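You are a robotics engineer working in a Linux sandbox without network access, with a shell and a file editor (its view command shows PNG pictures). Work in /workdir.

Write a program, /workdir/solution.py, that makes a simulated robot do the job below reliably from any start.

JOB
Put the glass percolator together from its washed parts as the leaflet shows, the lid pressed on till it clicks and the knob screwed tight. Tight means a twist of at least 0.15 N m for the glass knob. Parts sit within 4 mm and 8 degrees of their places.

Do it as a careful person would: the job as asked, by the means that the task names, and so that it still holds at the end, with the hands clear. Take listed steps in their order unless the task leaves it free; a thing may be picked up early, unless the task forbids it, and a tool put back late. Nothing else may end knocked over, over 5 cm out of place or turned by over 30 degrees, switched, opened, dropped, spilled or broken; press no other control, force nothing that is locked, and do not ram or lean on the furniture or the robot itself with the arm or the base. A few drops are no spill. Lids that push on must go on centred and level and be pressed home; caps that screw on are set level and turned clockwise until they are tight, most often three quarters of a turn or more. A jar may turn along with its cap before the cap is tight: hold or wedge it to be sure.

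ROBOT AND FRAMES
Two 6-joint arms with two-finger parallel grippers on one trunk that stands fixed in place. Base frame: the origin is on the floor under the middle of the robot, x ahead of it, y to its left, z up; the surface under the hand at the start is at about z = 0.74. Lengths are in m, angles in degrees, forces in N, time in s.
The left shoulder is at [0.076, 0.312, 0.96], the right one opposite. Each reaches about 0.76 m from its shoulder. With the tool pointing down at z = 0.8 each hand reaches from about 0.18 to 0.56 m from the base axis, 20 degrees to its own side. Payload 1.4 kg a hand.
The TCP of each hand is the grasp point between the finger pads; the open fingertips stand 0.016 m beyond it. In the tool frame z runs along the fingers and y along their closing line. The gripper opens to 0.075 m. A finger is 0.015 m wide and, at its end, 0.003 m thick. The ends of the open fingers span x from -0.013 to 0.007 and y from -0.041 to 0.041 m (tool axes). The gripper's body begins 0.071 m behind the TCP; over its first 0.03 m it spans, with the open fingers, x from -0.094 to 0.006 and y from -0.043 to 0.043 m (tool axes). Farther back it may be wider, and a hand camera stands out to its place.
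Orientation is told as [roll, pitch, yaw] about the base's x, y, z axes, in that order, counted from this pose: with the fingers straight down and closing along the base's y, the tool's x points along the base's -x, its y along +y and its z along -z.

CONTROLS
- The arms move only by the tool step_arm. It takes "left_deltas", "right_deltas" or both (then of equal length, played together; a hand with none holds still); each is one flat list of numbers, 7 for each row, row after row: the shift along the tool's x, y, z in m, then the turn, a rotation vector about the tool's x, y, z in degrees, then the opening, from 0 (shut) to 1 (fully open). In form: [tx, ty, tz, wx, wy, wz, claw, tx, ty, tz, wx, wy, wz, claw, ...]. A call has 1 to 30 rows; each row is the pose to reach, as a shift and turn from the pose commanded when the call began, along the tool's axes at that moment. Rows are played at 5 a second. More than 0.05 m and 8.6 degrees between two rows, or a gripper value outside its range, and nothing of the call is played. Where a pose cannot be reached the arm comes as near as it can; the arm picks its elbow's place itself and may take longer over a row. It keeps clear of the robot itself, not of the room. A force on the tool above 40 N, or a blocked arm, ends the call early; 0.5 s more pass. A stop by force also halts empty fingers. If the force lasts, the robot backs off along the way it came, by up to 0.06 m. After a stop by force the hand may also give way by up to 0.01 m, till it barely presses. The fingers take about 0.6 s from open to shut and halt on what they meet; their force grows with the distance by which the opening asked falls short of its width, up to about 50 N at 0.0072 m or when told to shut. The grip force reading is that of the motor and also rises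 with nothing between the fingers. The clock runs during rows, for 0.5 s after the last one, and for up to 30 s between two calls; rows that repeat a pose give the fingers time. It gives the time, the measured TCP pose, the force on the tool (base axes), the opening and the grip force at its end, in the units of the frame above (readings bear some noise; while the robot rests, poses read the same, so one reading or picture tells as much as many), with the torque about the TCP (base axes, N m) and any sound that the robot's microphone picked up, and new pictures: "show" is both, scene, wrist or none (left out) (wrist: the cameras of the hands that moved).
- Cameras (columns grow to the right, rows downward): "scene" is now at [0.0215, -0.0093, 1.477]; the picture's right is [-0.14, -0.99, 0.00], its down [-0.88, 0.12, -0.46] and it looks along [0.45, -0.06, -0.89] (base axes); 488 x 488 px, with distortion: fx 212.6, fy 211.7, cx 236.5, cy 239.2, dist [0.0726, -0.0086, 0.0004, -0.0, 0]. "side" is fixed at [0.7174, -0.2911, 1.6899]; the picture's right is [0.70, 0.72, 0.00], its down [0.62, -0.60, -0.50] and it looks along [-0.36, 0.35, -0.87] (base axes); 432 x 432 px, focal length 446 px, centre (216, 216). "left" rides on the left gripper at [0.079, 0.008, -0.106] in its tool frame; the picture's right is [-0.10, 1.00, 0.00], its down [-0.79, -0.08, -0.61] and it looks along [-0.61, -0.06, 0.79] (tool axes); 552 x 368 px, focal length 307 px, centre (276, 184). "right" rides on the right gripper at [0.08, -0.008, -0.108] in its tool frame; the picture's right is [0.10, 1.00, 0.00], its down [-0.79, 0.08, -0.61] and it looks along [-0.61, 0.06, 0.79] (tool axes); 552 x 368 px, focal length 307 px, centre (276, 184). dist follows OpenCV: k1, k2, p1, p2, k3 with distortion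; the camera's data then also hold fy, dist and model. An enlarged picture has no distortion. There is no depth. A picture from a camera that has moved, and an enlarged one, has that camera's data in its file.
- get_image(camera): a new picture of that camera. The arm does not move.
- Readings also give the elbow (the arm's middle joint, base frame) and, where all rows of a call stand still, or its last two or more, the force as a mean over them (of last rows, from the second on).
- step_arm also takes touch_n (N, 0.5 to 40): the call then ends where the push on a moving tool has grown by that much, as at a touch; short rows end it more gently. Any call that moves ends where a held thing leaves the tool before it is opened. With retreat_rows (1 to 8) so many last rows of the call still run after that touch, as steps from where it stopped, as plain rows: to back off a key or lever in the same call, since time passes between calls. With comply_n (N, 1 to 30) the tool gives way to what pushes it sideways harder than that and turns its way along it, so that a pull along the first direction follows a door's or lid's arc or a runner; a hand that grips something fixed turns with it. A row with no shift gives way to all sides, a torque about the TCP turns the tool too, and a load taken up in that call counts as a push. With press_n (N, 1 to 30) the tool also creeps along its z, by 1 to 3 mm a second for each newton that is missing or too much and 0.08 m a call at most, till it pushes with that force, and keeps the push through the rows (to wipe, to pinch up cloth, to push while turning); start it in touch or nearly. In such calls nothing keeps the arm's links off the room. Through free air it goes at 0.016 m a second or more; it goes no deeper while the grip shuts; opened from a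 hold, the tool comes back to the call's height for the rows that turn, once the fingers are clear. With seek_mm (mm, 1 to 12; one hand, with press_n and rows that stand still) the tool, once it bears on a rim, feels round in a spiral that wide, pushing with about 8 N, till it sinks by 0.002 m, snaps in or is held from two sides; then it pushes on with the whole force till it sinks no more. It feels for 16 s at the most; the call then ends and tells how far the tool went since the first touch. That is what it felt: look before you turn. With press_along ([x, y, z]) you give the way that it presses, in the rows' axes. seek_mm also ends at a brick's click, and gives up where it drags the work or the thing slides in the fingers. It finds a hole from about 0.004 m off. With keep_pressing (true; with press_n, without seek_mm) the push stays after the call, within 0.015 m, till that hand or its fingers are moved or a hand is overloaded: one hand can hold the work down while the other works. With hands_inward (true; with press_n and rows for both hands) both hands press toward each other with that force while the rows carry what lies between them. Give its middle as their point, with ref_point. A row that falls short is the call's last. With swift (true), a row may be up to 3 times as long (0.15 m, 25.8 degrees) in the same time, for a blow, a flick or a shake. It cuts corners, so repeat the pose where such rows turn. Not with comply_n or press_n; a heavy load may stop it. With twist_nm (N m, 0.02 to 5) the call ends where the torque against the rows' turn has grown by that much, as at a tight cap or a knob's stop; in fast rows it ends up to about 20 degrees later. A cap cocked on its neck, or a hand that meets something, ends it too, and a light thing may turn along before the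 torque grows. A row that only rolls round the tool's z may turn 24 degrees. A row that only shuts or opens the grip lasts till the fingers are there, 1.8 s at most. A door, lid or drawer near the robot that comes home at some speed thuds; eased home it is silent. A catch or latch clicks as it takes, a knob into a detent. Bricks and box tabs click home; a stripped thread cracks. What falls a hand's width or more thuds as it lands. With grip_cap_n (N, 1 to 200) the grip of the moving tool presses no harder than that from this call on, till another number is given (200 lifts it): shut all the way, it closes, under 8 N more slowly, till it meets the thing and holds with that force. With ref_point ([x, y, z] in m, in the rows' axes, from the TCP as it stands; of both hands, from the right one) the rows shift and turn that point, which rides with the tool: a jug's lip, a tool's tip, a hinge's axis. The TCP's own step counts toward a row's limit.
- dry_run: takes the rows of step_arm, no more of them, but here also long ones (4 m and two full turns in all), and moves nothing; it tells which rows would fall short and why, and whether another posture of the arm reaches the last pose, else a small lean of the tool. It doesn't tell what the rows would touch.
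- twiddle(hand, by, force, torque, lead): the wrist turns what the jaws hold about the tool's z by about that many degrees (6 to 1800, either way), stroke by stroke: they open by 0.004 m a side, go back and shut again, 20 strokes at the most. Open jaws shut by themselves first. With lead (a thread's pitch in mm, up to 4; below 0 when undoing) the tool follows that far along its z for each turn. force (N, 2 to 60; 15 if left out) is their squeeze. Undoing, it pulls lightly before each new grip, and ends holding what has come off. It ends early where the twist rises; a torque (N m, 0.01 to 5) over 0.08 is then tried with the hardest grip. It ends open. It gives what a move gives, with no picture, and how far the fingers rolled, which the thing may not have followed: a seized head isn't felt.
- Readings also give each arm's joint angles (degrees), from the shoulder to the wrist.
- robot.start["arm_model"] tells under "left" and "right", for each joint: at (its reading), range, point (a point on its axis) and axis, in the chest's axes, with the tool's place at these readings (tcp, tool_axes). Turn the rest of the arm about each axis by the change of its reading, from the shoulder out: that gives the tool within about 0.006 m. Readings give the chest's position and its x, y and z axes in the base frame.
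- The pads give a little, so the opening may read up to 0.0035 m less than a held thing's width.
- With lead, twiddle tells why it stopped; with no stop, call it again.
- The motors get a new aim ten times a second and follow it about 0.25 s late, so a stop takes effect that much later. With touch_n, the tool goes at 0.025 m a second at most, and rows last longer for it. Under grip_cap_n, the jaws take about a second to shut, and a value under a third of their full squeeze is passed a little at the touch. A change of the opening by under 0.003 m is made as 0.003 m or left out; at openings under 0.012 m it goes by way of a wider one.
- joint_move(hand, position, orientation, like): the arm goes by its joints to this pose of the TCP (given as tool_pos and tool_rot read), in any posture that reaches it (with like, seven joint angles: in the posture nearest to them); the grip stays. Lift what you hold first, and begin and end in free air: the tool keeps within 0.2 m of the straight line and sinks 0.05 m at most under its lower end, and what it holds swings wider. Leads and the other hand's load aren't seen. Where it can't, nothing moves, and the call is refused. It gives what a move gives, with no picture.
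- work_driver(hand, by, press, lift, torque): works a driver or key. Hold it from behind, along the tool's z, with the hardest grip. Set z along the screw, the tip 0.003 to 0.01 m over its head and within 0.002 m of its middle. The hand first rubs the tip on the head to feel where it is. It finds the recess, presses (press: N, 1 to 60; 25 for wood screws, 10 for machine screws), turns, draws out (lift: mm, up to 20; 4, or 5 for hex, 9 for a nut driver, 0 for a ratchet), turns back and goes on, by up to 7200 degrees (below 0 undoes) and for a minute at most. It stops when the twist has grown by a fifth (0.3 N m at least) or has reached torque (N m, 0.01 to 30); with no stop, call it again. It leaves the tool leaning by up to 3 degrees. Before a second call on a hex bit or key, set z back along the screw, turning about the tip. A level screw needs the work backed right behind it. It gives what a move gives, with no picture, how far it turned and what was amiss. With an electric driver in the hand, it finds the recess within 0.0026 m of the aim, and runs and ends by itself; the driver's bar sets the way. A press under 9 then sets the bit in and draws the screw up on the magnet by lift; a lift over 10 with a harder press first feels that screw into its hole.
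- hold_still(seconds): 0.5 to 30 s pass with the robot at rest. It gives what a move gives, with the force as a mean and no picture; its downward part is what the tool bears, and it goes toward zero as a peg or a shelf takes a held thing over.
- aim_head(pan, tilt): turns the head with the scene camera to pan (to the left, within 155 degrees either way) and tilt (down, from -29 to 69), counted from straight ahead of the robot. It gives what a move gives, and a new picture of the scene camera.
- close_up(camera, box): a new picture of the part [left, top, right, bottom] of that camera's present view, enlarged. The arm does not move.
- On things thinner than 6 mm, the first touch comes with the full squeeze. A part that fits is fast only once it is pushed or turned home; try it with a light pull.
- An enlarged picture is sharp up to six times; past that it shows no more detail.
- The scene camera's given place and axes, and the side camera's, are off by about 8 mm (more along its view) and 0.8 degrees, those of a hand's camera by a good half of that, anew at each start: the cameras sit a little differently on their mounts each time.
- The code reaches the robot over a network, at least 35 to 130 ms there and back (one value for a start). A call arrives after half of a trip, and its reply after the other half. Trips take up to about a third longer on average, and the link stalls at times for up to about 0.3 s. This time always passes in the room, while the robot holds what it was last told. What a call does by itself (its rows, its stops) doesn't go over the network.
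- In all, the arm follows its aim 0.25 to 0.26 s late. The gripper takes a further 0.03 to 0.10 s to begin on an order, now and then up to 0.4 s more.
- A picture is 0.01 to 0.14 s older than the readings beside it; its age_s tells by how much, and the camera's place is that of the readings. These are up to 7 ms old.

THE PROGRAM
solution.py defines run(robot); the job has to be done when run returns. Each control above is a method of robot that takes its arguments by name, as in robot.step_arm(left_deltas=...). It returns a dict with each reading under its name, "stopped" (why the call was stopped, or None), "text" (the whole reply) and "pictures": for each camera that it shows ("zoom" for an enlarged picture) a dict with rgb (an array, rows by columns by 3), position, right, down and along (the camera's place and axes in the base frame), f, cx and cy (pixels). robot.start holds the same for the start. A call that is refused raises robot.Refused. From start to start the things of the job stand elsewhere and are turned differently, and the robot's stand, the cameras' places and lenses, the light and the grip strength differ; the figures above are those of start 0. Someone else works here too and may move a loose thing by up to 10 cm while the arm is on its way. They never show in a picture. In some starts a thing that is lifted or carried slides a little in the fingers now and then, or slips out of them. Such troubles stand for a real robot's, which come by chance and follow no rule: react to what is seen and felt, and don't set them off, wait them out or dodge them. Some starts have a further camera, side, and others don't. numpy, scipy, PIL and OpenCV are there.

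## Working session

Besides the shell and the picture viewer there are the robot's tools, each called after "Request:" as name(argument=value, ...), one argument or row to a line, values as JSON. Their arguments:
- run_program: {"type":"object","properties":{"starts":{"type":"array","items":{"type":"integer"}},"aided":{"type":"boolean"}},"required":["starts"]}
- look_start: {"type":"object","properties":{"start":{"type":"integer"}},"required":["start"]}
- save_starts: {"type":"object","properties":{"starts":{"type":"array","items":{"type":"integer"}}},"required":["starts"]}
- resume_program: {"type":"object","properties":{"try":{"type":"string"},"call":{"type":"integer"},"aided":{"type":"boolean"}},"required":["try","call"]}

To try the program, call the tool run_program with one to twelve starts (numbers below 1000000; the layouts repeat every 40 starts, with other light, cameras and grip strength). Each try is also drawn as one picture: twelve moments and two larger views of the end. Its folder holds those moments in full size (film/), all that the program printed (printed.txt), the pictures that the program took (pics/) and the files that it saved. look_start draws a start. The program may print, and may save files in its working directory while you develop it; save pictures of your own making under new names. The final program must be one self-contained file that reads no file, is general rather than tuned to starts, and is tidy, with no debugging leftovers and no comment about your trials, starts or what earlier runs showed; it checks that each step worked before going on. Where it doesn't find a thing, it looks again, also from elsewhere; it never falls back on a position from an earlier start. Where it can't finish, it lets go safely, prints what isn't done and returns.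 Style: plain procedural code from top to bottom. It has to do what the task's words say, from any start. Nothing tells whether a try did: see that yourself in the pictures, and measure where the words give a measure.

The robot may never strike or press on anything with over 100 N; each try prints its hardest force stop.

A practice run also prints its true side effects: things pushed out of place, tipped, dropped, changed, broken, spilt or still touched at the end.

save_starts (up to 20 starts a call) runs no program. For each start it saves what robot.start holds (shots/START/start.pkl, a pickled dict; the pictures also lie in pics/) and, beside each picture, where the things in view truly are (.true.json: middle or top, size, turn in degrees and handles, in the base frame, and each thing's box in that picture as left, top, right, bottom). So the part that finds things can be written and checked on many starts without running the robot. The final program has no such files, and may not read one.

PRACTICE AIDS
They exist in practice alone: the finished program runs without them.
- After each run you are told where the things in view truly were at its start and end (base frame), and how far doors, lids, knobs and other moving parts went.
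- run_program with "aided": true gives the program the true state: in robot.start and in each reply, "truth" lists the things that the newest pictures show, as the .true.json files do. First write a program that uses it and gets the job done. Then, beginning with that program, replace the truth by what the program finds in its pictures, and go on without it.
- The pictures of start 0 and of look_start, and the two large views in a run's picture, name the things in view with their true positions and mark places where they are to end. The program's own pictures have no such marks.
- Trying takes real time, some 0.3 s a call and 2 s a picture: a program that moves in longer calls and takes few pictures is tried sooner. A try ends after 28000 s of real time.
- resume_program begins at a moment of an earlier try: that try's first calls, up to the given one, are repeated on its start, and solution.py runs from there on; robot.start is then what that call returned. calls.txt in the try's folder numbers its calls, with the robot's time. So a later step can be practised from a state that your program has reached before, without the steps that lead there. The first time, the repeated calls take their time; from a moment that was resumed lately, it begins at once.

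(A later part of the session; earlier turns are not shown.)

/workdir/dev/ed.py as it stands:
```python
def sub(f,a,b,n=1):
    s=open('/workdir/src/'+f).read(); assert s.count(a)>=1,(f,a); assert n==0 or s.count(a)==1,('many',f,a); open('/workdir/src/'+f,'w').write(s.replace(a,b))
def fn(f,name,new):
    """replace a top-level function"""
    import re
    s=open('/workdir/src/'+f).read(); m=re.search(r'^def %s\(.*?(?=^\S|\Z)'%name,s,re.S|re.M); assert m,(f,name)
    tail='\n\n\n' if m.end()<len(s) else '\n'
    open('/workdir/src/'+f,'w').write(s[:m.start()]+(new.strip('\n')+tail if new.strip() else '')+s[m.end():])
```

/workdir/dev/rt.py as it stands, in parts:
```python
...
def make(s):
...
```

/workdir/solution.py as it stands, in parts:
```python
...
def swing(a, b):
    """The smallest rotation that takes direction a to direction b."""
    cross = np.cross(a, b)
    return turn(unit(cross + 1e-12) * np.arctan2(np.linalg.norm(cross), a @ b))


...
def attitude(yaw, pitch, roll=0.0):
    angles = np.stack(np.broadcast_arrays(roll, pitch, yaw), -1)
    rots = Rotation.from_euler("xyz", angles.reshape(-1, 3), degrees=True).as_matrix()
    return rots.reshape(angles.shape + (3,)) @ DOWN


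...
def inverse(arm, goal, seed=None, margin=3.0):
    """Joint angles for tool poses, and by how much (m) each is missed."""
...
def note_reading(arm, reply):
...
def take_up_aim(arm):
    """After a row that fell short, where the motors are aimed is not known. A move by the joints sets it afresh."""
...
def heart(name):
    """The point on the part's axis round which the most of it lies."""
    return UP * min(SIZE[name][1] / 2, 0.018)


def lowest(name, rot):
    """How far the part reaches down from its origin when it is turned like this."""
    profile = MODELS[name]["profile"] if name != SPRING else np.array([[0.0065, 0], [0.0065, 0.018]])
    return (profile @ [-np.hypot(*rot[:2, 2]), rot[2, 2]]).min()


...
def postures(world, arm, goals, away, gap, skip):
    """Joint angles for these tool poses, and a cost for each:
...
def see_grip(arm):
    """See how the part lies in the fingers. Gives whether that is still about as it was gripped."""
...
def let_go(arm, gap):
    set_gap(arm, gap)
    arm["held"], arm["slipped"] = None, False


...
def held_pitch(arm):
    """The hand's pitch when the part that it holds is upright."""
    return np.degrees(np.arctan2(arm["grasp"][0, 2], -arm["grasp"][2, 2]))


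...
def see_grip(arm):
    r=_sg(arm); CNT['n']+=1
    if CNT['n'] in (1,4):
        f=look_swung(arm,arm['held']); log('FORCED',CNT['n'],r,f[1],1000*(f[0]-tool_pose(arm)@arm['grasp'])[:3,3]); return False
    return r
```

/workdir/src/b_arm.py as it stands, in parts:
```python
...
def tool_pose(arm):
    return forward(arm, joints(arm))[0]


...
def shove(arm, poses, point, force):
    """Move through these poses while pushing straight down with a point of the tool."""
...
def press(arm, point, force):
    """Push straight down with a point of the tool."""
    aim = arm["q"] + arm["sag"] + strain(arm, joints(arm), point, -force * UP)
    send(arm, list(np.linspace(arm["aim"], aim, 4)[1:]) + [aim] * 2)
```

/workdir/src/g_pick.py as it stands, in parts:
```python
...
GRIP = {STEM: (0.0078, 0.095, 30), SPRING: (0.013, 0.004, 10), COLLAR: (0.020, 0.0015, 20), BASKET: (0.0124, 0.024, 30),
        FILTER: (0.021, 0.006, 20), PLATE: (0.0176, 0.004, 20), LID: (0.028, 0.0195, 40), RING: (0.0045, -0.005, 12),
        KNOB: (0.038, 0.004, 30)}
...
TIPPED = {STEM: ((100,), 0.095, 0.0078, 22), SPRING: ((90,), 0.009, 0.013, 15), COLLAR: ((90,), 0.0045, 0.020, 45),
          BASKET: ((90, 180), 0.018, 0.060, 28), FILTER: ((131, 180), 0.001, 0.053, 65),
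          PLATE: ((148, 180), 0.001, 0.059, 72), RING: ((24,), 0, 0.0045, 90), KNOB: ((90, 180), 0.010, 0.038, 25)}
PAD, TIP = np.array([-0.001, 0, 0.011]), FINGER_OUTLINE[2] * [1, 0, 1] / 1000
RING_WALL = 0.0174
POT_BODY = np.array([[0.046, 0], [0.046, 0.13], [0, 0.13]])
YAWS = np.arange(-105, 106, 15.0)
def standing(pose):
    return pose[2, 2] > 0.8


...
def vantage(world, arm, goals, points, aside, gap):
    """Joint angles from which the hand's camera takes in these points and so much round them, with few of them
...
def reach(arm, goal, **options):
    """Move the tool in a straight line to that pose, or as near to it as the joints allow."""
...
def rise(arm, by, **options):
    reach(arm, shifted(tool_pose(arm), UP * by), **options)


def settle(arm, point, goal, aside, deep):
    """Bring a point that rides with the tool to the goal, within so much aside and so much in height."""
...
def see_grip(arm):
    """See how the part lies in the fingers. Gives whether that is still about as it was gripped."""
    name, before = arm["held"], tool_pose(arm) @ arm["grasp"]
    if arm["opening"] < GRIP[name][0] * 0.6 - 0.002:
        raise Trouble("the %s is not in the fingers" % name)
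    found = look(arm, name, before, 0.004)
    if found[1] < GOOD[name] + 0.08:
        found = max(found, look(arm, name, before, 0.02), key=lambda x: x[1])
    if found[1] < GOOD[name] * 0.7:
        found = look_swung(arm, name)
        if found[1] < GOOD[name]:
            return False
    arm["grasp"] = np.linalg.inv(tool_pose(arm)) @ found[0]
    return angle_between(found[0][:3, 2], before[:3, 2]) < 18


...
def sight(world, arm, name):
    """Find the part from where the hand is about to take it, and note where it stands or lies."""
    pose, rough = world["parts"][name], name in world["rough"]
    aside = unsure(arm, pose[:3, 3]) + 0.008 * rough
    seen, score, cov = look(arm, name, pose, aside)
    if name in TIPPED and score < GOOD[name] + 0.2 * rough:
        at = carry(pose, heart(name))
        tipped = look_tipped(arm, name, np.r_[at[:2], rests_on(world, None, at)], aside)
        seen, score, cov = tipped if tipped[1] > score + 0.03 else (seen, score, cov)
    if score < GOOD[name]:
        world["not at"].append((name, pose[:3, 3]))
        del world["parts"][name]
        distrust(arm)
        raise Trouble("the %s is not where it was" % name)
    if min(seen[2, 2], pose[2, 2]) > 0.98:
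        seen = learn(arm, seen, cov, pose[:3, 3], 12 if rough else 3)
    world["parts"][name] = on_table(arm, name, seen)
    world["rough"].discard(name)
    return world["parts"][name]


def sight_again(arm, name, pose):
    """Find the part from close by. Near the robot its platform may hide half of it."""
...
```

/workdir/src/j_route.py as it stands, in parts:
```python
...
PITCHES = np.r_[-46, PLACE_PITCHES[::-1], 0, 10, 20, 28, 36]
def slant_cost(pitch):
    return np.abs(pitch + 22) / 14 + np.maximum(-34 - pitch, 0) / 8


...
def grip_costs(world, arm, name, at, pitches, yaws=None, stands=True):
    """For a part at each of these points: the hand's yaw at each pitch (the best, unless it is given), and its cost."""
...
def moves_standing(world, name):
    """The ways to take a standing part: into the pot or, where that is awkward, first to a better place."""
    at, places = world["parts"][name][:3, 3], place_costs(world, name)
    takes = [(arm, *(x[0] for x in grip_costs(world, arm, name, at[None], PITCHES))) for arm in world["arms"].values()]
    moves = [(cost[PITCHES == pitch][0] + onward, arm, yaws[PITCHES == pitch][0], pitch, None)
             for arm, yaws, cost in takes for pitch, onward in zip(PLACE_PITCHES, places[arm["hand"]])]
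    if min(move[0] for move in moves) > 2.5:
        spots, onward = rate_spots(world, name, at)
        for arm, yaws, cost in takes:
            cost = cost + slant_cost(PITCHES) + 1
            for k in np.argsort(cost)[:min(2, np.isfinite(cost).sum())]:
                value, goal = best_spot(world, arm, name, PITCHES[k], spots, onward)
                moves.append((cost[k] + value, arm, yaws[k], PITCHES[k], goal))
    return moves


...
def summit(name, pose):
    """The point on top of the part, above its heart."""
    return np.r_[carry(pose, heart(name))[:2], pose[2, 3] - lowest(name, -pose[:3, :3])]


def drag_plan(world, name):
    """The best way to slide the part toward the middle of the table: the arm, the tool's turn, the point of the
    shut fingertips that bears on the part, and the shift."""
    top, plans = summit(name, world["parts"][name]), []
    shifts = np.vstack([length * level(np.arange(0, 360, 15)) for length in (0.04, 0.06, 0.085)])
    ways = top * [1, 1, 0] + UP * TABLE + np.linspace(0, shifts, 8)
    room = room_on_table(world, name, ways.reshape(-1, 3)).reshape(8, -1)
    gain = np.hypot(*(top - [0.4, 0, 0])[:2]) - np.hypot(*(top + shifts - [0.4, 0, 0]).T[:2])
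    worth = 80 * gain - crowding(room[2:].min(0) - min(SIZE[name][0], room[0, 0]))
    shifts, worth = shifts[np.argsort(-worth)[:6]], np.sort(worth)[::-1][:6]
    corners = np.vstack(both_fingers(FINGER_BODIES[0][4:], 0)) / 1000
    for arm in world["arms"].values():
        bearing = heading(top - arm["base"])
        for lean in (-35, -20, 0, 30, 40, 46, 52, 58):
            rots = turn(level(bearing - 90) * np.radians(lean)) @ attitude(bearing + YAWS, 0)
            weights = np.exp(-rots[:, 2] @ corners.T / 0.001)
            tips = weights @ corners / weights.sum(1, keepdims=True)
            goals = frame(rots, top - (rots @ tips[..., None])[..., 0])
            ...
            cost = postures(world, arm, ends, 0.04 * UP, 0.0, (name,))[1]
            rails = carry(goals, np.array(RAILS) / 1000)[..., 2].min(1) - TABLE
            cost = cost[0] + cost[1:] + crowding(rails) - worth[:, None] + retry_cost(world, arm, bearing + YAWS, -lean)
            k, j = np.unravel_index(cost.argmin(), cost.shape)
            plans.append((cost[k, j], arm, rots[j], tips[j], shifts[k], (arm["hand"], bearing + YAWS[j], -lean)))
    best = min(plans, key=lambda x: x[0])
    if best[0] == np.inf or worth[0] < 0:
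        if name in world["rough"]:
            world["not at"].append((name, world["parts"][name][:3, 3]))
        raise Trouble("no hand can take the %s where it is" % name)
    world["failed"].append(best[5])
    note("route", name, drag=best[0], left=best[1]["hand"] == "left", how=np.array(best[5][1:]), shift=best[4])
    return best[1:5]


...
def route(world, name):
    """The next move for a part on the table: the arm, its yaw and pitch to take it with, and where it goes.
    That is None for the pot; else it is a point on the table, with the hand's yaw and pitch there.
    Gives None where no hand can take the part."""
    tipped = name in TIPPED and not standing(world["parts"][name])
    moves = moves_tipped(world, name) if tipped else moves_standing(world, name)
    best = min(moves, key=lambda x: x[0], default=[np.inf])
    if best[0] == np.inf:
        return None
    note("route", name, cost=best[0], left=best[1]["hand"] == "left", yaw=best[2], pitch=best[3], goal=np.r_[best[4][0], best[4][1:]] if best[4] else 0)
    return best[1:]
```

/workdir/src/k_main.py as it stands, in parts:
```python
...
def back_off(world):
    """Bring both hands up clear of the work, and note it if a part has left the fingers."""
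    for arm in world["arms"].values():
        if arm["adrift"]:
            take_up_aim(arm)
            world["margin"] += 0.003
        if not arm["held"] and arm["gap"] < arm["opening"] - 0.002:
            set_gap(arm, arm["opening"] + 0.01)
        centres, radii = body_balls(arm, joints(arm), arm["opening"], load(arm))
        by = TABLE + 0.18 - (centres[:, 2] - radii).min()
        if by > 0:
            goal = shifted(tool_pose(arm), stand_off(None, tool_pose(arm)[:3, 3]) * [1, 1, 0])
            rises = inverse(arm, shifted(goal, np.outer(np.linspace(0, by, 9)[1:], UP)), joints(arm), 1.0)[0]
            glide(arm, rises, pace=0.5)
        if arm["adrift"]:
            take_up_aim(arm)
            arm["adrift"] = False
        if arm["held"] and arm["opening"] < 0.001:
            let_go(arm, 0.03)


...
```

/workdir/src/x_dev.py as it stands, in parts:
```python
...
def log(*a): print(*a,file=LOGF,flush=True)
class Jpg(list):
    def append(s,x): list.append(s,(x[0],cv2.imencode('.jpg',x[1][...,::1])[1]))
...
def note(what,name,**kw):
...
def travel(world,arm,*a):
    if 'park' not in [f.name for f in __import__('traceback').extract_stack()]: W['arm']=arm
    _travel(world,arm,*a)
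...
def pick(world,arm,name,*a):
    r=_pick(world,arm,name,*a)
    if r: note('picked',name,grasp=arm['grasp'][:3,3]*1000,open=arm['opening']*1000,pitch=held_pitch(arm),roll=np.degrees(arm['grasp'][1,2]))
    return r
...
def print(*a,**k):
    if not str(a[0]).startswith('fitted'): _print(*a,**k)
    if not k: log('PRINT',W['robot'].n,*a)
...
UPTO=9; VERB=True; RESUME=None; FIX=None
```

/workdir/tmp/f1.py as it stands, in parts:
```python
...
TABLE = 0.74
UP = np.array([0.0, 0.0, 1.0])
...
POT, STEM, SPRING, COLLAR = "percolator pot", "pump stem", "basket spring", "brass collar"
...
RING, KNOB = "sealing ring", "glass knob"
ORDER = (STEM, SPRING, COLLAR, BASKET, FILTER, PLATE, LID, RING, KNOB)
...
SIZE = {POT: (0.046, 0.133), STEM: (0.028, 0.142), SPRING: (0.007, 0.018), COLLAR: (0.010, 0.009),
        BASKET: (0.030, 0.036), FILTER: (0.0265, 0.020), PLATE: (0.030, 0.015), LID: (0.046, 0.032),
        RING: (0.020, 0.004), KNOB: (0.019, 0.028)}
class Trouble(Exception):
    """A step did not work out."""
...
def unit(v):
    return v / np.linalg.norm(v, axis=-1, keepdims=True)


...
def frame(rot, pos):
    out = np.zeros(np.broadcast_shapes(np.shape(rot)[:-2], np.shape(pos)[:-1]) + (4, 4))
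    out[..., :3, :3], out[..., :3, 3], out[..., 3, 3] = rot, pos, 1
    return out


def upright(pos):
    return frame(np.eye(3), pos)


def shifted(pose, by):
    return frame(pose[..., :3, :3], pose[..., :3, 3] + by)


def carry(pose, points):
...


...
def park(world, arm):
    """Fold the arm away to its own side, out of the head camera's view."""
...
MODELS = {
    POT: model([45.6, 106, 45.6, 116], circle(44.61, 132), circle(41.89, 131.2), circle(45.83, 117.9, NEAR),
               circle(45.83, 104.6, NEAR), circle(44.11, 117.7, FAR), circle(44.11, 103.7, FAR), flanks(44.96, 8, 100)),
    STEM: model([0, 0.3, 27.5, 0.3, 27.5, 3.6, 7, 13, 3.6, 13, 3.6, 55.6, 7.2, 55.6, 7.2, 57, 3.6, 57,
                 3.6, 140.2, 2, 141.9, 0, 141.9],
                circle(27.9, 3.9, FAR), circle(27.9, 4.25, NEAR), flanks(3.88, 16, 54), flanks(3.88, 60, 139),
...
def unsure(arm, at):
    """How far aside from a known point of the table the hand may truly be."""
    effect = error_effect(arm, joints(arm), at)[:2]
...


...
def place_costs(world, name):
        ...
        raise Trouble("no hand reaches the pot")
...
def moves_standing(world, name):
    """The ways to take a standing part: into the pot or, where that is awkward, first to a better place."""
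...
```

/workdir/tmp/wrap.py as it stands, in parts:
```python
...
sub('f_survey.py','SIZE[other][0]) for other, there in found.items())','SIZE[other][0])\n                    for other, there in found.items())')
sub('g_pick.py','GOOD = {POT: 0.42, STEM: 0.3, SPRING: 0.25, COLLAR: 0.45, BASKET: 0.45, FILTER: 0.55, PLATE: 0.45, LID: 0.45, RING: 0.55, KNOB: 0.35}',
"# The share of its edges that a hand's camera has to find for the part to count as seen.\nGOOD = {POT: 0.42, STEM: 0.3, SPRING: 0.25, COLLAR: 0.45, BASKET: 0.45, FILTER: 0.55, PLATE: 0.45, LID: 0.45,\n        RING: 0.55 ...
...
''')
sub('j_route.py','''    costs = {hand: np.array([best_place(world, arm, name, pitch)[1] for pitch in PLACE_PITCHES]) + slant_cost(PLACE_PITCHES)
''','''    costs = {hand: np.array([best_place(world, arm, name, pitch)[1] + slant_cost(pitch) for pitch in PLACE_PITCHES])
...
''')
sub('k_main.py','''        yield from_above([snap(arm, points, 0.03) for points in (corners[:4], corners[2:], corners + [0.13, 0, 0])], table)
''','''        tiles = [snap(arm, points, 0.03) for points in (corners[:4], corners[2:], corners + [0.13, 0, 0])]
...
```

```bash
cd /workdir; cp -r src src_ctx11; cat > tmp/e.py <<'EOF'
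import sys; sys.path.insert(0,'dev')
from ed import *
sub('g_pick.py','RING: ((24,), 0, 0.0045, 90)','RING: ((24, 90), 0, 0.0045, 90)')
sub('g_pick.py','''    if arm["opening"] < GRIP[name][0] * 0.6 - 0.002:''','''    if arm["opening"] < max(GRIP[name][0] * 0.6 - 0.002, SHUT):''')
sub('g_pick.py','RING_WALL = 0.0174\n','RING_WALL, SHUT = 0.0174, 0.0015\n')
sub('k_main.py','arm["opening"] < 0.001:','arm["opening"] < SHUT:')
sub('j_route.py','''def drag_plan(world, name):''','''def on_edge(name, pose):
    return name == RING and not standing(pose)


def drag_plan(world, name):''')
sub('j_route.py','''    top, plans = summit(name, world["parts"][name]), []
''','''    pose, plans = world["parts"][name], []
    top = summit(name, pose)
''')
sub('j_route.py','''    shifts, worth = shifts[np.argsort''','''    worth += 12 * (unit(shifts) @ pose[:3, 2]) ** 2 * on_edge(name, pose)
    shifts, worth = shifts[np.argsort''')
sub('j_route.py','''            world["not at"].append((name, world["parts"][name][:3, 3]))
        raise Trouble("no hand can take''','''            world["not at"].append((name, pose[:3, 3]))
        raise Trouble("no hand can take''')
fn('j_route.py','drag','''def slide_along(arm, rot, tip, top, shift):
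    """Slide a part with the fingertips pressed lightly on its top. Gives how far it went."""
    settle(arm, tip, top + 0.005 * UP, 0.002, 0.004)
    reach(arm, frame(rot, top - 0.003 * UP - rot @ tip), pace=0.3, free=False)
    press(arm, tip, 4)
    start = tool_pose(arm)
    shove(arm, shifted(start, np.linspace(0 * UP, shift, 16)[1:]), tip, 5)
    press(arm, tip, 0)
    return (carry(tool_pose(arm), tip) - carry(start, tip)) * [1, 1, 0]


def topple(arm, rot, tip, top, way):
    """Push over a ring that stands on its edge, with the fingertips against its top. Gives how far its middle went."""
    for ahead, height in ((-0.016, 0.008), (-0.016, -0.009), (0.02, -0.009)):
        reach(arm, frame(rot, top + ahead * way + height * UP - rot @ tip), pace=0.3, free=ahead < 0)
    return way * SIZE[RING][0]


def drag(world, name):
    """Bring a part that no hand can take to where one can, with the shut fingertips."""
    arm, rot, tip, shift = drag_plan(world, name)
    before = world["parts"][name]
    park(world, arm["other"])
    above = frame(rot, summit(name, before) + 0.04 * UP - rot @ tip)
    points = carry(before, MODELS[name]["at"][::9])
    travel(world, arm, vantage(world, arm, [above], points, unsure(arm, before[:3, 3]) / 2, 0.002), 0.002)
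    pose = sight(world, arm, name)
    if on_edge(name, pose) != on_edge(name, before):
        return
    for height in (0.02, 0.008):
        reach(arm, frame(rot, summit(name, pose) + height * UP - rot @ tip), pace=0.5)
        pose = sight_again(arm, name, pose)
    top = summit(name, pose)
    if on_edge(name, pose):
        way = unit(pose[:3, 2] * [1, 1, 0]) * np.sign(pose[:3, 2] @ shift)
        world["parts"][name] = upright(np.r_[(top + topple(arm, rot, tip, top, way))[:2], TABLE])
    else:
        world["parts"][name] = shifted(pose, slide_along(arm, rot, tip, top, shift))
    note("dragged", name)
    world["rough"].add(name)
    rise(arm, 0.04, pace=0.5)
''')
sub('j_route.py','''    tipped = name in TIPPED and not standing(world["parts"][name])
''','''    if on_edge(name, world["parts"][name]):
        return None
    tipped = name in TIPPED and not standing(world["parts"][name])
''')
EOF
python3 tmp/e.py; grep -n "^def unit" -A4 src/*.py; tail -75 src/j_route.py | head -20; grep -n "STATE" runs/061_start86/log.txt; ls runs/061_start86; sed -n 1,12p runs/061_start86/calls.txt;  grep -n "^47[0-9]" runs/061_start86/calls.txt | cut -c1-150
```

```text
src/a_head.py:36:def unit(v):
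src/a_head.py-37-    return v / np.linalg.norm(v, axis=-1, keepdims=True)
src/a_head.py-38-
src/a_head.py-39-
src/a_head.py-40-def turn(vector):
            weights = np.exp(-rots[:, 2] @ corners.T / 0.001)
            tips = weights @ corners / weights.sum(1, keepdims=True)
            goals = frame(rots, top - (rots @ tips[..., None])[..., 0])
            ends = shifted(goals, np.vstack([0 * UP, shifts])[:, None])
            cost = postures(world, arm, ends, 0.04 * UP, 0.0, (name,))[1]
            rails = carry(goals, np.array(RAILS) / 1000)[..., 2].min(1) - TABLE
            cost = cost[0] + cost[1:] + crowding(rails) - worth[:, None] + retry_cost(world, arm, bearing + YAWS, -lean)
            k, j = np.unravel_index(cost.argmin(), cost.shape)
            plans.append((cost[k, j], arm, rots[j], tips[j], shifts[k], (arm["hand"], bearing + YAWS[j], -lean)))
    best = min(plans, key=lambda x: x[0])
    if best[0] == np.inf or worth[0] < 0:
        if name in world["rough"]:
            world["not at"].append((name, pose[:3, 3]))
        raise Trouble("no hand can take the %s where it is" % name)
    world["failed"].append(best[5])
    note("route", name, drag=best[0], left=best[1]["hand"] == "left", how=np.array(best[5][1:]), shift=best[4])
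    return best[1:5]


def slide_along(arm, rot, tip, top, shift):
8:STATE 362 sealing ring
again1.pkl
again2.pkl
again3.pkl
again4.pkl
again5.pkl
again6.pkl
again7.pkl
calls.txt
film
film.png
hand1.pkl
hand10.pkl
hand11.pkl
hand12.pkl
hand13.pkl
hand14.pkl
hand15.pkl
hand16.pkl
hand17.pkl
hand18.pkl
hand19.pkl
hand2.pkl
hand20.pkl
hand3.pkl
hand4.pkl
hand5.pkl
hand6.pkl
hand7.pkl
hand8.pkl
hand9.pkl
log.txt
moves.txt
pics
pics.pkl
printed.txt
solution.py
state_362.pkl
1 1.4 s step_arm
2 1.5 s close_up
3 2.9 s step_arm
4 3.0 s close_up
5 5.0 s step_arm
6 5.0 s close_up
7 6.6 s step_arm
8 6.7 s close_up
9 13.5 s step_arm
10 14.5 s step_arm
11 20.4 s step_arm
12 21.5 s aim_head
470:470 664.8 s close_up
471:471 667.3 s get_image
472:472 676.5 s step_arm
473:473 676.6 s close_up
474:474 677.9 s close_up
475:475 678.6 s get_image
476:476 682.2 s step_arm
477:477 688.9 s step_arm
478:478 693.7 s step_arm
479:479 694.8 s aim_head
```

```bash
cd /workdir; cat src/b_arm.py; grep -n "^47[4-9] " runs/061_start86/moves.txt | cut -c1-250
```

```text
# ---------------------------------------------------------------- the arms

JOINTS = [0, 1, 3, 4, 5, 6]
FRICTION = np.array([0.52, 1.6, 1.0, 1.3, 1.15, 0.92])
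STIFFNESS = np.radians([80.0, 80, 80, 10, 10, 10])
# The elbow's range. Nearer to the straight arm than this, the hand does not go where it is sent.
ELBOW = 34.0, 150.0
# A shoulder that trails its aim by much more than this counts as blocked, and the move is stopped.
MOST_LAG = 10.0


def new_arm(robot, hand):
    """The state of one arm. q is what its motors read; error is how far its joints (degrees) and its base
    (degrees about x and y, mm) truly lie from what they read, and doubt is the covariance of that."""
    start = robot.start
    given = {key: np.array(value, float) for key, value in start["arm_model"][hand].items()}
    arm = {"robot": robot, "hand": hand, "at": given["at"][JOINTS], "limits": given["range"][JOINTS].T,
           "axis": unit(given["axis"][JOINTS]), "point": given["point"][JOINTS],
           "tool": frame(Rotation.from_matrix(given["tool_axes"].T).as_matrix(), given["tcp"]),
           "chest": upright(start["chest position"]), "drift": np.eye(4), "error": np.zeros(11),
           "sag": np.zeros(6), "friction": FRICTION.copy(), "kick": np.array([FRICTION, FRICTION]),
           "gap": FULL_GAP, "held": None, "slipped": False, "heard": "", "adrift": False, "idle": [], "stiff": []}
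    arm["base"] = carry(arm["chest"], arm["point"][0])
    note_reading(arm, start)
    arm["aim"] = arm["q"]
    return arm


def forward(arm, q):
    """For joint angles (any number of sets): the tool's pose, and each joint's axis and a point on it."""
    angles = np.radians(q - arm["at"])[..., None, None]
    pose = np.broadcast_to(arm["drift"] @ arm["chest"], np.shape(q)[:-1] + (4, 4))
    axes, points = [], []
    for j, (axis, point) in enumerate(zip(arm["axis"], arm["point"])):
        axes.append(pose[..., :3, :3] @ axis)
        points.append(pose[..., :3, :3] @ point + pose[..., :3, 3])
        k = np.cross(np.eye(3), axis)
        rot = np.eye(3) + np.sin(angles[..., j, :, :]) * k + (1 - np.cos(angles[..., j, :, :])) * (k @ k)
        pose = pose @ frame(rot, point - rot @ point)
    return pose @ arm["tool"], np.stack(axes, -2), np.stack(points, -2)


def jacobian(axes, points, at):
    """Shift of the point (m) and turn (rad) for a degree of each joint."""
    return np.radians(np.swapaxes(np.concatenate([np.cross(axes, at[..., None, :] - points), axes], -1), -1, -2))


def inverse(arm, goal, seed=None, margin=3.0):
    """Joint angles for tool poses, and by how much (m) each is missed."""
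    low, high = arm["limits"] + [[margin], [-margin]]
    low[2], high[2] = ELBOW
    if seed is None:
        seed = np.zeros(goal.shape[:-2] + (6,)) + [0, 45, 85, 30, 90, 0]
        seed[..., 0] = heading(goal[..., :3, 3] - arm["base"]) * arm["axis"][0, 2]
    q = np.clip(seed + np.zeros(goal.shape[:-2] + (6,)), low, high)
    weight = np.array([1, 1, 1, 0.3, 0.3, 0.3])
    for _ in range(30):
        pose, axes, points = forward(arm, q)
        spin = turn_of((goal[..., :3, :3] @ np.swapaxes(pose[..., :3, :3], -1, -2)).reshape(-1, 3, 3))
        error = np.concatenate([goal[..., :3, 3] - pose[..., :3, 3], spin.reshape(q.shape[:-1] + (3,))], -1) * weight
        if np.abs(error).max() < 1e-5:
            break
        jac = jacobian(axes, points, pose[..., :3, 3]) * weight[:, None]
        for _ in range(2):
            back = np.swapaxes(jac, -1, -2)
            step = np.linalg.solve(back @ jac + 2e-8 * np.eye(6), back @ error[..., None])[..., 0]
            jac = jac * ~((q <= low) & (step < 0) | (q >= high) & (step > 0))[..., None, :]
        q = np.clip(q + step / np.maximum(1, np.abs(step).max(-1, keepdims=True) / 25), low, high)
    return q, np.linalg.norm(error, axis=-1)


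def note_reading(arm, reply):
    hand = arm["hand"]
    q = np.array(reply[hand + "_joint angles"])[JOINTS]
    pose, axes, points = forward(arm, q)
    jac = jacobian(axes, points, pose[:3, 3])[:3]
    rounding = carry(arm["drift"], np.array(reply[hand + "_tool_pos"])) - pose[:3, 3]
    arm["q"] = q + jac.T @ np.linalg.solve(jac @ jac.T + 1e-6 * np.eye(3), rounding)
    arm["opening"], arm["force"] = reply[hand + "_finger_gap"], np.array(reply[hand + "_contact_force"])
    arm["reply"] = reply


def joints(arm):
    return arm["q"] + arm["error"][:6]


def tool_pose(arm):
    return forward(arm, joints(arm))[0]


def send(arm, aims, gap=None, **options):
    """Play motor aims, one to a row."""
    arm["gap"] = arm["gap"] if gap is None else gap
    aims = np.clip(aims, arm["limits"][0] + 0.3, arm["limits"][1] - 0.3)
    aims[:, 2] = np.maximum(aims[:, 2], ELBOW[0] - 3)
    poses = [forward(arm, arm["aim"])[0]]
    for pose in forward(arm, aims)[0]:
        shift, spin = pose[:3, 3] - poses[-1][:3, 3], turn_of(pose[:3, :3] @ poses[-1][:3, :3].T)
        count = int(max(np.linalg.norm(shift) / 0.045, np.degrees(np.linalg.norm(spin)) / 8)) + 1
        poses += [frame(turn(-spin * k / count) @ pose[:3, :3], pose[:3, 3] - shift * k / count)
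                  for k in reversed(range(count))]
    arm["aim"] = aims[-1]
    for first in range(0, len(poses) - 1, 30):
        steps = np.linalg.inv(poses[first]) @ np.array(poses[first + 1:first + 31])
        claw = np.full(len(steps), min(arm["gap"] / FULL_GAP, 1.0))
        rows = np.c_[steps[:, :3, 3], np.degrees(turn_of(steps[:, :3, :3])), claw]
        try:
            reply = arm["robot"].step_arm(**{arm["hand"] + "_deltas": rows.ravel().tolist()}, **options)
        except arm["robot"].Refused as refusal:
            arm["aim"], arm["adrift"] = arm["q"], True
            raise Trouble("a move of the %s arm was refused: %s" % (arm["hand"], refusal)) from refusal
        arm["heard"] += " " + (reply.get("heard") or "")
        for each in (arm, arm["other"]):
            note_reading(each, reply)
        if reply["stopped"] or "out of reach" in reply["text"]:
            for each in (arm, arm["other"]) if reply["stopped"] else (arm,):
                each["aim"] = each["q"]
            arm["adrift"] |= not reply["stopped"]
            if "left the tool" in (reply["stopped"] or ""):
                arm["held"] = None
            raise Trouble("the %s arm stopped: %s" % (arm["hand"], reply["stopped"] or "out of reach"))


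def take_up_aim(arm):
    """After a row that fell short, where the motors are aimed is not known. A move by the joints sets it afresh."""
    robot, hand, reply = arm["robot"], arm["hand"], arm["reply"]
    try:
        reply = robot.joint_move(hand=hand, position=reply[hand + "_tool_pos"], orientation=reply[hand + "_tool_rot"],
                                 like=reply[hand + "_joint angles"])
    except robot.Refused:
        return
    arm["aim"], arm["adrift"] = arm["q"], False
    note_reading(arm, reply)


def glide(arm, path, gap=None, pace=1.0, free=True):
    """Go through these joint angles. Each motor is aimed ahead by as much as its friction holds it back,
    which is learnt from the moves that end in free air."""
    path = np.vstack([joints(arm), path]) - arm["error"][:6]
    fine = np.vstack([np.linspace(a, b, 12, endpoint=False) for a, b in zip(path, path[1:])] + [path[-1]])
    poses = forward(arm, fine)[0]
    spin = np.degrees(np.linalg.norm(turn_of(poses[1:, :3, :3] @ np.swapaxes(poses[:-1, :3, :3], 1, 2)), axis=1))
    shift = np.linalg.norm(np.diff(poses[:, :3, 3], axis=0), axis=1)
    swept = np.abs(np.diff(fine, axis=0)).max(1)
    length = np.r_[0, np.cumsum(np.max([shift / 0.022, spin / 4.0, swept / 5], 0) + 1e-9)]
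    share = np.linspace(0, 1, int(length[-1] / pace) + 3)
    share -= 0.08 * np.sin(2 * np.pi * share) - 0.12 * share * (1 - share)
    rows = np.array([np.interp(share * length[-1], length, column) for column in fine.T]).T
    way, aims = np.zeros(6), []
    for before, row in zip(rows, rows[1:]):
        way = np.clip(way + (row - before) / 0.25, -1, 1)
        aims.append(row + arm["sag"] + way * arm["friction"])
    send(arm, aims + [aims[-1]] * 2 + [rows[-1] + arm["sag"]], gap)
    moved = np.abs(rows[-1] - rows[max(0, len(rows) - 4)]) > 0.8
    short = np.clip(rows[-1] - arm["q"], -0.6, 0.6) * moved * free
    arm["sag"] += 0.2 * short
    arm["friction"] = np.clip(arm["friction"] + 0.2 * short * way, 0.5 * FRICTION, 2 * FRICTION)


def set_gap(arm, gap, **options):
    send(arm, [arm["q"] + arm["sag"]] * 3, gap, **options)


def way_to(arm, point, goal, used):
    """By how much these three joints have to turn to bring a point that rides with the tool to the goal."""
    step = np.zeros(6)
    for _ in range(2):
        pose, axes, points = forward(arm, joints(arm) + step)
        at = carry(pose, point)
        step[used] += np.linalg.solve(jacobian(axes, points, at)[:3, used], goal - at)
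    return step


def creep(arm, step, tolerance):
    """Turn the joints by small angles, with short kicks against their friction, till each is within its tolerance."""
    goal = arm["q"] + step
    for _ in range(10):
        before, want = arm["q"], np.abs(goal - arm["q"])
        way = np.sign(goal - before) * (want > tolerance)
        if not way.any():
            break
        side = (way > 0).astype(int), np.arange(6)
        rest = np.where(way == 0, goal, before) + arm["sag"]
        send(arm, [rest + way * (arm["kick"][side] + 1.2 * want)] * 2 + [rest + way * want])
        short = np.abs(way) * want - (arm["q"] - before) * way
        arm["kick"][side] += np.clip(0.5 * short + 0.06 * FRICTION * (short > 0.75 * want), -0.15, 0.25)
        arm["kick"] = np.clip(arm["kick"], 0.4 * FRICTION, 2.2 * FRICTION)


def strain(arm, q, point, force):
    """How far the motors have to be aimed beyond q for the tool to exert this force at a point of its own."""
    pose, axes, points = forward(arm, q)
    return force @ np.degrees(jacobian(axes, points, carry(pose, point))[:3]) / STIFFNESS


def shove(arm, poses, point, force):
    """Move through these poses while pushing straight down with a point of the tool."""
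    path = inverse(arm, poses, joints(arm), 1.0)[0]
    lead = arm["sag"] - arm["error"][:6] + np.clip((path[-1] - joints(arm)) / 0.25, -1, 1) * arm["friction"]
    force = min(force, (MOST_LAG - (path[-1] + lead - arm["q"])[1]) / strain(arm, path[-1], point, -UP)[1])
    aims = [q + lead + strain(arm, q, point, -force * UP) for q in path]
    send(arm, aims + aims[-1:] * 2)


def press(arm, point, force):
    """Push straight down with a point of the tool."""
    aim = arm["q"] + arm["sag"] + strain(arm, joints(arm), point, -force * UP)
    send(arm, list(np.linspace(arm["aim"], aim, 4)[1:]) + [aim] * 2)
50:476 r recover>back_off>back_off>glide n15 aim [21.31 59.79 32.89 35.28 88.25 -0.95] q [21.56 63.08 32.21 35.13 88.71 -0.8 ] tcp [677.8 -49.9 925.3] F [6. 2. 1.] sag [-0.07 -0.03 -0.12 -0.04 -0.09  0.04]
51:478 r park>travel>travel>glide n51 aim [-77.7   -8.34 105.6   79.48  92.03  -2.81] q [-77.22  -7.37 106.69  78.26  90.82  -2.11] tcp [ 111.7 -493.9  993.8] F [-0.  0.  1.] sag [-0.07 -0.15 -0.12 -0.16 -0.09  0.04]
```

```bash
cd /workdir; cat > src/y_t.py <<'EOF'
RESUME=('059_start86',362); UPTO=9
def FIX(w,robot):
    robot.n=478; w['stale']=True
    for a in w['arms'].values():
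        note_reading(a,robot.start); a['aim']=a['q']; a['gap']=a['opening']; take_up_aim(a)
EOF
dev/b.sh x_dev.py y_t.py; python3 -c "import ast;ast.parse(open('solution.py').read())"
```

```text
(no output)
```

Request:
resume_program(
  try="runs/061_start86",
  call=478,
  aided=true,
)

```text
start 86: the program ran to its end; ended at 1737 s after 493 calls; force stops 0; side effects: pc ring on the floor; picture: runs/062_start86/film.png
truly, at the start (base frame, m): percolator pot middle [0.453, -0.078, 0.806], turned -92.0 degrees; pump stem middle [0.518, 0.212, 0.811], turned 28.0 degrees; basket spring middle [0.415, 0.059, 0.749], turned 65.0 degrees; brass collar middle [0.338, 0.013, 0.744], turned 108.0 degrees; coffee basket middle [0.526, -0.306, 0.758], turned 104.0 degrees; mesh filter middle [0.346, -0.068, 0.75], turned 76.0 degrees; spreader plate middle [0.617, 0.183, 0.748], turned -94.0 degrees; sealing ring middle [0.319, 0.24, 0.762], turned -106.0 degrees; pot lid middle [0.384, -0.275, 0.756], turned -2.0 degrees; glass knob middle [0.547, -0.087, 0.754], turned 44.0 degrees; draining board middle [0.333, 0.288, 0.75], turned -106.0 degrees
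truly, at the end (base frame, m): percolator pot middle [0.453, -0.078, 0.806], turned -91.0 degrees; sealing ring middle [0.083, -0.398, 0.002], turned -90.0 degrees; pot lid middle [0.453, -0.065, 0.881], turned 23.0 degrees; glass knob middle [0.547, -0.087, 0.754], turned 44.0 degrees; draining board middle [0.333, 0.287, 0.75], turned -106.0 degrees
sealing ring: the sealing ring is nowhere to be seen
sealing ring: the sealing ring is nowhere to be seen
sealing ring: the sealing ring is nowhere to be seen
sealing ring: the sealing ring is nowhere to be seen
sealing ring: the sealing ring is nowhere to be seen
sealing ring: the sealing ring is nowhere to be seen
sealing ring: the sealing ring is nowhere to be seen
sealing ring: the sealing ring is nowhere to be seen
giving up: the sealing ring could not be fitted
not done: sealing ring, glass knob
END 745s [('stem', 4, 0), ('spring', 62, 0), ('collar', 80, 0), ('basket', 89, 0), ('filter', 91, 0), ('plate', 125, 0), ('lid', 125, 0), ('ring', -740, 180), ('knob', 0, 0)]
```

```bash
cd /workdir; cat dev/t2.py; grep -h "route ring" runs/05*/log.txt | cut -c1-150 | sort -t= -k2 -n | tail -22
```

```text
from rt import *
import rt
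rng=np.random.default_rng(int(sys.argv[1]))
for it in range(int(sys.argv[2])):
    s=int(rng.integers(28)); n=[STEM,SPRING,COLLAR,BASKET,BASKET,FILTER,PLATE,KNOB,KNOB][rng.integers(9)]
    w=make(s)
    for m in ORDER[:ORDER.index(n)]: del w['parts'][m]; w['stack'][m]=np.eye(4)
    while True:
        at=np.r_[rng.uniform(0.25,0.56),rng.uniform(-0.48,0.48),TABLE]
        if room_on_table(w,n,at[None])[0]>SIZE[n][0]+0.005: break
    tilt=TIPPED[n][0][rng.integers(len(TIPPED[n][0]))]; yaw=rng.uniform(-180,180)
    w['parts'][n]=resting(n,at,yaw,tilt); o='%2d %s at %s yaw %.0f tilt %d: '%(s,n.split()[1],at[:2].round(2),yaw,tilt); t=time.time()
    for k in range(7):
        try:
            mv=route(w,n)
            if mv is None:
                arm,rot,tip,sh=drag_plan(w,n); o+='DRAG>'; w['parts'][n]=shifted(w['parts'][n],sh); continue
        except Trouble as e: o+='FAIL '+str(e); break
        arm,y,p,goal=mv
        o+='%s%d(%.0f)'%(arm['hand'][0],p,rt.LAST['cost'])
        if goal is None: break
        o+='%d>'%goal[2]
        ax=attitude(goal[1],goal[2])@attitude(y,p).T@w['parts'][n][:3,2]
        tl=min(angle_between(ax,way) for way in ((UP,-UP) if n in (SPRING,COLLAR) else (UP,)))
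        rest=0 if tl<TIPPED[n][3]+10 else min(TIPPED[n][0],key=lambda r:abs(r-tl)-30*(r!=180))
        w['parts'][n]=resting(n,goal[0],heading(ax),rest)
    else: o+=' LOOP'
    print(o,'%.0fs'%(time.time()-t),flush=True)
  375 route ring cost=0.48 left=1.0 yaw=-13.02 pitch=-28.0 goal=0.0
  370 route ring cost=0.5 left=0.0 yaw=5.54 pitch=-22.0 goal=0.0
  455 route ring cost=0.51 left=0.0 yaw=11.45 pitch=-22.0 goal=0.0
  335 route ring cost=0.58 left=0.0 yaw=7.0 pitch=-22.0 goal=0.0
  389 route ring cost=0.59 left=0.0 yaw=8.85 pitch=-22.0 goal=0.0
  345 route ring cost=0.63 left=1.0 yaw=-12.23 pitch=-22.0 goal=0.0
  420 route ring cost=0.82 left=1.0 yaw=-36.02 pitch=-16.0 goal=0.0
  379 route ring cost=0.88 left=1.0 yaw=-23.73 pitch=-28.0 goal=0.0
  393 route ring cost=0.88 left=0.0 yaw=-18.31 pitch=-22.0 goal=0.0
  465 route ring cost=1.11 left=0.0 yaw=154.0 pitch=-22.0 goal=0.0
  372 route ring cost=1.23 left=1.0 yaw=-134.35 pitch=-22.0 goal=0.0
  452 route ring cost=1.28 left=1.0 yaw=-16.08 pitch=-34.0 goal=0.0
  380 route ring cost=1.31 left=1.0 yaw=-34.13 pitch=-22.0 goal=0.0
  404 route ring cost=1.31 left=1.0 yaw=-14.52 pitch=-34.0 goal=0.0
  416 route ring cost=1.43 left=1.0 yaw=-10.66 pitch=-22.0 goal=[  0.46   0.09   0.74 -27.7  -22.  ]
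  331 route ring cost=1.61 left=1.0 yaw=-12.1 pitch=-10.0 goal=0.0
  326 route ring cost=1.7 left=1.0 yaw=87.59 pitch=-22.0 goal=0.0
  370 route ring cost=2.09 left=1.0 yaw=-130.67 pitch=-22.0 goal=0.0
  362 route ring cost=2.49 left=1.0 yaw=-25.32 pitch=-10.0 goal=[  0.34   0.15   0.74 -28.19 -10.  ]
  421 route ring cost=4.75 left=1.0 yaw=35.85 pitch=20.0 goal=[ 0.37  0.36  0.74 10.99 20.  ]
  463 route ring cost=4.84 left=1.0 yaw=20.75 pitch=10.0 goal=[ 0.37  0.36  0.74 -4.01 10.  ]
  423 route ring cost=4.9 left=0.0 yaw=-3.36 pitch=20.0 goal=[ 0.25  0.    0.74 57.68 20.  ]
```

```bash
cd /workdir/dev; cat rt.py; cat > t3.py <<'EOF'
from rt import *
import rt
for s in range(28):
    w=make(s); n=RING
    for m in ORDER[:ORDER.index(n)]: del w['parts'][m]; w['stack'][m]=np.eye(4)
    mv=moves_standing(w,n)
    d=min((m for m in mv if m[4] is None),key=lambda x:x[0]); r=min((m for m in mv if m[4] is not None),key=lambda x:x[0],default=None)
    pc=place_costs(w,n)
    print(s,'ring',w['parts'][n][:3,3].round(2),'pot',w['parts'][POT][:2,3].round(2),'direct %.1f %s yaw %.0f p %.0f'%(d[0],d[1]['hand'],d[2],d[3]),'place',pc[d[1]['hand']].round(1) if d[0]>2.5 else '', 'relay %.1f %s p %.0f'%(r[0],r[1]['hand'],r[3]) if r else '',flush=True)
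EOF
python3 t3.py
```

```text
from sv import *
use('j_route.py')
import sv
def note(*a,**k): global LAST; LAST=k
class R: pass
def make(s):
    r=R(); r.start=pickle.load(open('/workdir/shots/%d/start.pkl'%s,'rb')); T={}
    for f in glob.glob('/workdir/shots/%d/pics/*.true.json'%s):
        for t in json.load(open(f))['things']: T[t['name']]=t
    arms={h:new_arm(r,h) for h in HANDS}
    for h,o in zip(HANDS,HANDS[::-1]): arms[h]['other']=arms[o]; ready_arm(arms[h])
    if s in logs(): w=world_of(s)[0]
    else: w={'stack':{},'boxes':[],'spots':np.array([[x, y, TABLE] for x in np.arange(0.3, 0.55, 0.03) for y in np.arange(-0.48, 0.5, 0.03)])}
    w['arms']=arms; w['margin']=0.016; w['failed']=[]; w['rough']=set(); w['not at']=[]; w['parts']={n:tpose(T,n) for n in SIZE}; w['board']=tpose(T,'draining board')
    if T[SPRING]['tilt']>45: w['parts'][SPRING]=resting(SPRING,np.r_[T[SPRING]['centre'][:2],TABLE],{22:35,26:135}[s],90)
    return w
if __name__=='__main__':
  if len(sys.argv)==1: print({n:[round(release_height(n,p),3) for p in PLACE_PITCHES] for n in ORDER[:6]})
  for s in (list(map(int,sys.argv[1:])) or range(28)):
    w=make(s); out=[]; t=time.time()
    for n in ORDER:
        o=n.split()[1][:3]+':'
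        for k in range(4):
            try:
                mv=route(w,n)
                if mv is None:
                    arm,rot,tip,sh=drag_plan(w,n); o+='DRAG%s %s>'%({k:np.round(v*1.0,3) for k,v in LAST.items()},tip*1000); w['parts'][n]=shifted(w['parts'][n],sh); continue
                arm,yaw,pitch,goal=mv
            except Trouble as e: o+='FAIL'; break
            o+='%s%d(%.0f)'%(arm['hand'][0],pitch,LAST['cost'])
            if goal is None: break
            o+='>'
            w['parts'][n]=upright(goal[0]) if w['parts'][n][2,2]>0.9 or goal[2]!=pitch else resting(n,goal[0],goal[1],90)
        del w['parts'][n]; w['stack'][n]=np.eye(4); out.append(o)
    print('%2d'%s,'%.0fs'%(time.time()-t),' '.join(out),flush=True)
0 ring [0.35 0.28 0.76] pot [0.4  0.02] direct 0.2 left yaw -20 p -22 place  
1 ring [0.35 0.22 0.76] pot [0.45 0.01] direct 0.1 left yaw -15 p -22 place  
2 ring [0.42 0.12 0.76] pot [0.45 0.01] direct 1.4 left yaw -132 p -22 place  
3 ring [0.48 0.12 0.76] pot [ 0.34 -0.1 ] direct 0.5 left yaw 6 p -22 place  
4 ring [0.33 0.06 0.76] pot [ 0.41 -0.12] direct 0.5 right yaw 8 p -22 place  
5 ring [0.43 0.21 0.76] pot [ 0.42 -0.1 ] direct 0.7 left yaw -14 p -28 place  
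6 ring [0.32 0.24 0.76] pot [ 0.45 -0.07] direct 3.4 left yaw -73 p -28 place [inf inf inf 0.6 0.9 2.1] relay 1.6 left p -22
7 ring [0.41 0.1  0.76] pot [ 0.42 -0.07] direct 0.3 right yaw 34 p -22 place  
8 ring [0.36 0.07 0.76] pot [ 0.41 -0.2 ] direct 0.4 right yaw 22 p -22 place  
9 ring [0.3  0.23 0.76] pot [0.41 0.03] direct 0.7 left yaw -60 p -22 place  
10 ring [0.2  0.4  0.76] pot [ 0.44 -0.03] direct 10.7 left yaw 124 p -34 place [inf inf 0.1 0.4 0.9 2.1] relay 3.7 left p 10
11 ring [0.37 0.29 0.76] pot [0.4  0.14] direct 0.2 left yaw -17 p -22 place  
12 ring [0.33 0.1  0.76] pot [ 0.5  -0.16] direct 0.4 right yaw 26 p -22 place  
13 ring [0.34 0.15 0.76] pot [ 0.47 -0.06] direct 0.7 right yaw -2 p -22 place  
14 ring [0.33 0.2  0.76] pot [0.41 0.03] direct 0.5 left yaw -20 p -16 place  
15 ring [0.37 0.17 0.76] pot [ 0.47 -0.05] direct 0.9 left yaw -24 p -34 place  
16 ring [0.38 0.08 0.76] pot [ 0.48 -0.06] direct 0.5 right yaw 6 p -22 place  
17 ring [0.32 0.27 0.76] pot [0.33 0.05] direct 0.7 left yaw 8 p -16 place  
18 ring [0.43 0.32 0.76] pot [0.3  0.09] direct 0.1 left yaw 3 p -22 place  
19 ring [0.34 0.18 0.76] pot [0.46 0.01] direct 0.1 left yaw -22 p -22 place  
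20 ring [0.33 0.02 0.76] pot [ 0.39 -0.12] direct 0.6 left yaw -46 p -28 place  
21 ring [0.38 0.1  0.76] pot [ 0.43 -0.05] direct 0.5 right yaw 7 p -22 place  
22 ring [0.19 0.1  0.76] pot [ 0.44 -0.  ] direct 11.3 right yaw 132 p -40 place [3.  0.5 0.  0.4 0.9 2.1] relay 4.0 left p 10
23 ring [0.54 0.2  0.76] pot [ 0.54 -0.12] direct inf left yaw -11 p -10 place [inf inf inf inf inf inf] relay 1.7 left p -22
24 ring [0.4  0.04 0.76] pot [ 0.45 -0.12] direct 0.1 right yaw 45 p -22 place  
25 ring [0.38 0.24 0.76] pot [0.52 0.33] direct 0.1 left yaw -10 p -22 place  
26 ring [0.35 0.13 0.76] pot [ 0.43 -0.25] direct 0.5 right yaw 11 p -22 place  
27 ring [0.41 0.2  0.76] pot [ 0.45 -0.1 ] direct 0.9 left yaw -16 p -34 place  
```

```bash
cd /workdir; python3 - <<'EOF'
import sys; sys.path.insert(0,'dev')
from ed import *
sub('j_route.py','''            cost = cost + slant_cost(PITCHES) + 1
''','''            # Once the ring lies on the bare table, only the very fingertips get hold of it.
            cost = cost + slant_cost(PITCHES) + (2.5 if name == RING else 1)
''')
EOF
cat > src/y_t.py <<'EOF'
RESUME=('059_start86',362); UPTO=9
_fs2=finish_step
def finish_step(world,name):
    if name==RING:
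        W['name']=name; arm=world['arms']['left']; at=world['parts'][RING][:3,3]
        y,c=grip_costs(world,arm,RING,at[None],np.array([-46.])); log('setup',y,c)
        pick(world,arm,RING,y[0,0],-46.)
        p=held_pitch(arm)+90; best=None
        for x in (0.22,0.26,0.3):
            for yy in (0.05,0.1,0.45):
                for yaw in range(-60,61,15):
                    rot=attitude(yaw,p); ax=rot@arm['grasp'][:3,2]; rot=swing(ax,unit(ax*[1,1,0]))@rot
                    held=frame(rot,np.zeros(3))@arm['grasp']
                    goal=frame(rot,np.array([x,yy,TABLE])-np.r_[carry(held,heart(name))[:2],held[2,3]+lowest(name,held[:3,:3])])
                    q,c=postures(world,arm,goal[None],UP*0.04,0.02,(RING,))
                    if best is None or c[0]<best[0]: best=c[0],goal,(x,yy,yaw)
        log('best',best[0],best[2],p); goal=best[1]
        travel(world,arm,inverse(arm,shifted(goal,UP*0.03))[0]); see_grip(arm); note('pre',RING)
        for _ in range(2):
            rot=tool_pose(arm)[:3,:3]; ax=rot@arm['grasp'][:3,2]; rot=swing(ax,unit(ax*[1,1,0]))@rot
            goal=frame(rot,goal[:3,3]); reach(arm,shifted(goal,UP*0.015),pace=0.3); note('pre',RING)
        reach(arm,shifted(goal,UP*-0.002),pace=0.3,free=False); note('down',RING)
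        let_go(arm,0.014); note('let go',RING)
        reach(arm,shifted(tool_pose(arm),-0.04*tool_pose(arm)[:3,2]),pace=0.3); note('away',RING)
        world['stale']=True
    _fs2(world,name)
EOF
dev/b.sh x_dev.py y_t.py; python3 -c "import ast;ast.parse(open('solution.py').read())"
```

```text
(no output)
```

Request:
resume_program(
  try="runs/059_start86",
  call=362,
  aided=true,
)

```text
start 86: the program ran to its end; ended at 1434 s after 640 calls; force stops 0; side effects: none; picture: runs/063_start86/film.png
truly, at the start (base frame, m): percolator pot middle [0.453, -0.078, 0.806], turned -92.0 degrees; pump stem middle [0.518, 0.212, 0.811], turned 28.0 degrees; basket spring middle [0.415, 0.059, 0.749], turned 65.0 degrees; brass collar middle [0.338, 0.013, 0.744], turned 108.0 degrees; coffee basket middle [0.526, -0.306, 0.758], turned 104.0 degrees; mesh filter middle [0.346, -0.068, 0.75], turned 76.0 degrees; spreader plate middle [0.617, 0.183, 0.748], turned -94.0 degrees; sealing ring middle [0.319, 0.24, 0.762], turned -106.0 degrees; pot lid middle [0.384, -0.275, 0.756], turned -2.0 degrees; glass knob middle [0.547, -0.087, 0.754], turned 44.0 degrees; draining board middle [0.333, 0.288, 0.75], turned -106.0 degrees
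truly, at the end (base frame, m): percolator pot middle [0.453, -0.076, 0.806], turned -93.0 degrees; sealing ring middle [0.454, -0.064, 0.885], turned -169.0 degrees; pot lid middle [0.454, -0.064, 0.881], turned 1.0 degrees; glass knob middle [0.454, -0.064, 0.901], turned 128.0 degrees; draining board middle [0.327, 0.291, 0.75], turned -110.0 degrees
sealing ring: the sealing ring does not go on
sealing ring: the left arm stopped: stopped in row 6 (left hand): the held thing left the tool; the commanded pose is now the measured one
glass knob: the glass knob is not where it was
The percolator is put together.
END 962s [('stem', 4, 0), ('spring', 62, 0), ('collar', 80, 0), ('basket', 89, 0), ('filter', 91, 0), ('plate', 125, 0), ('lid', 125, 0), ('ring', 143, 0), ('knob', 147, 0)]
```

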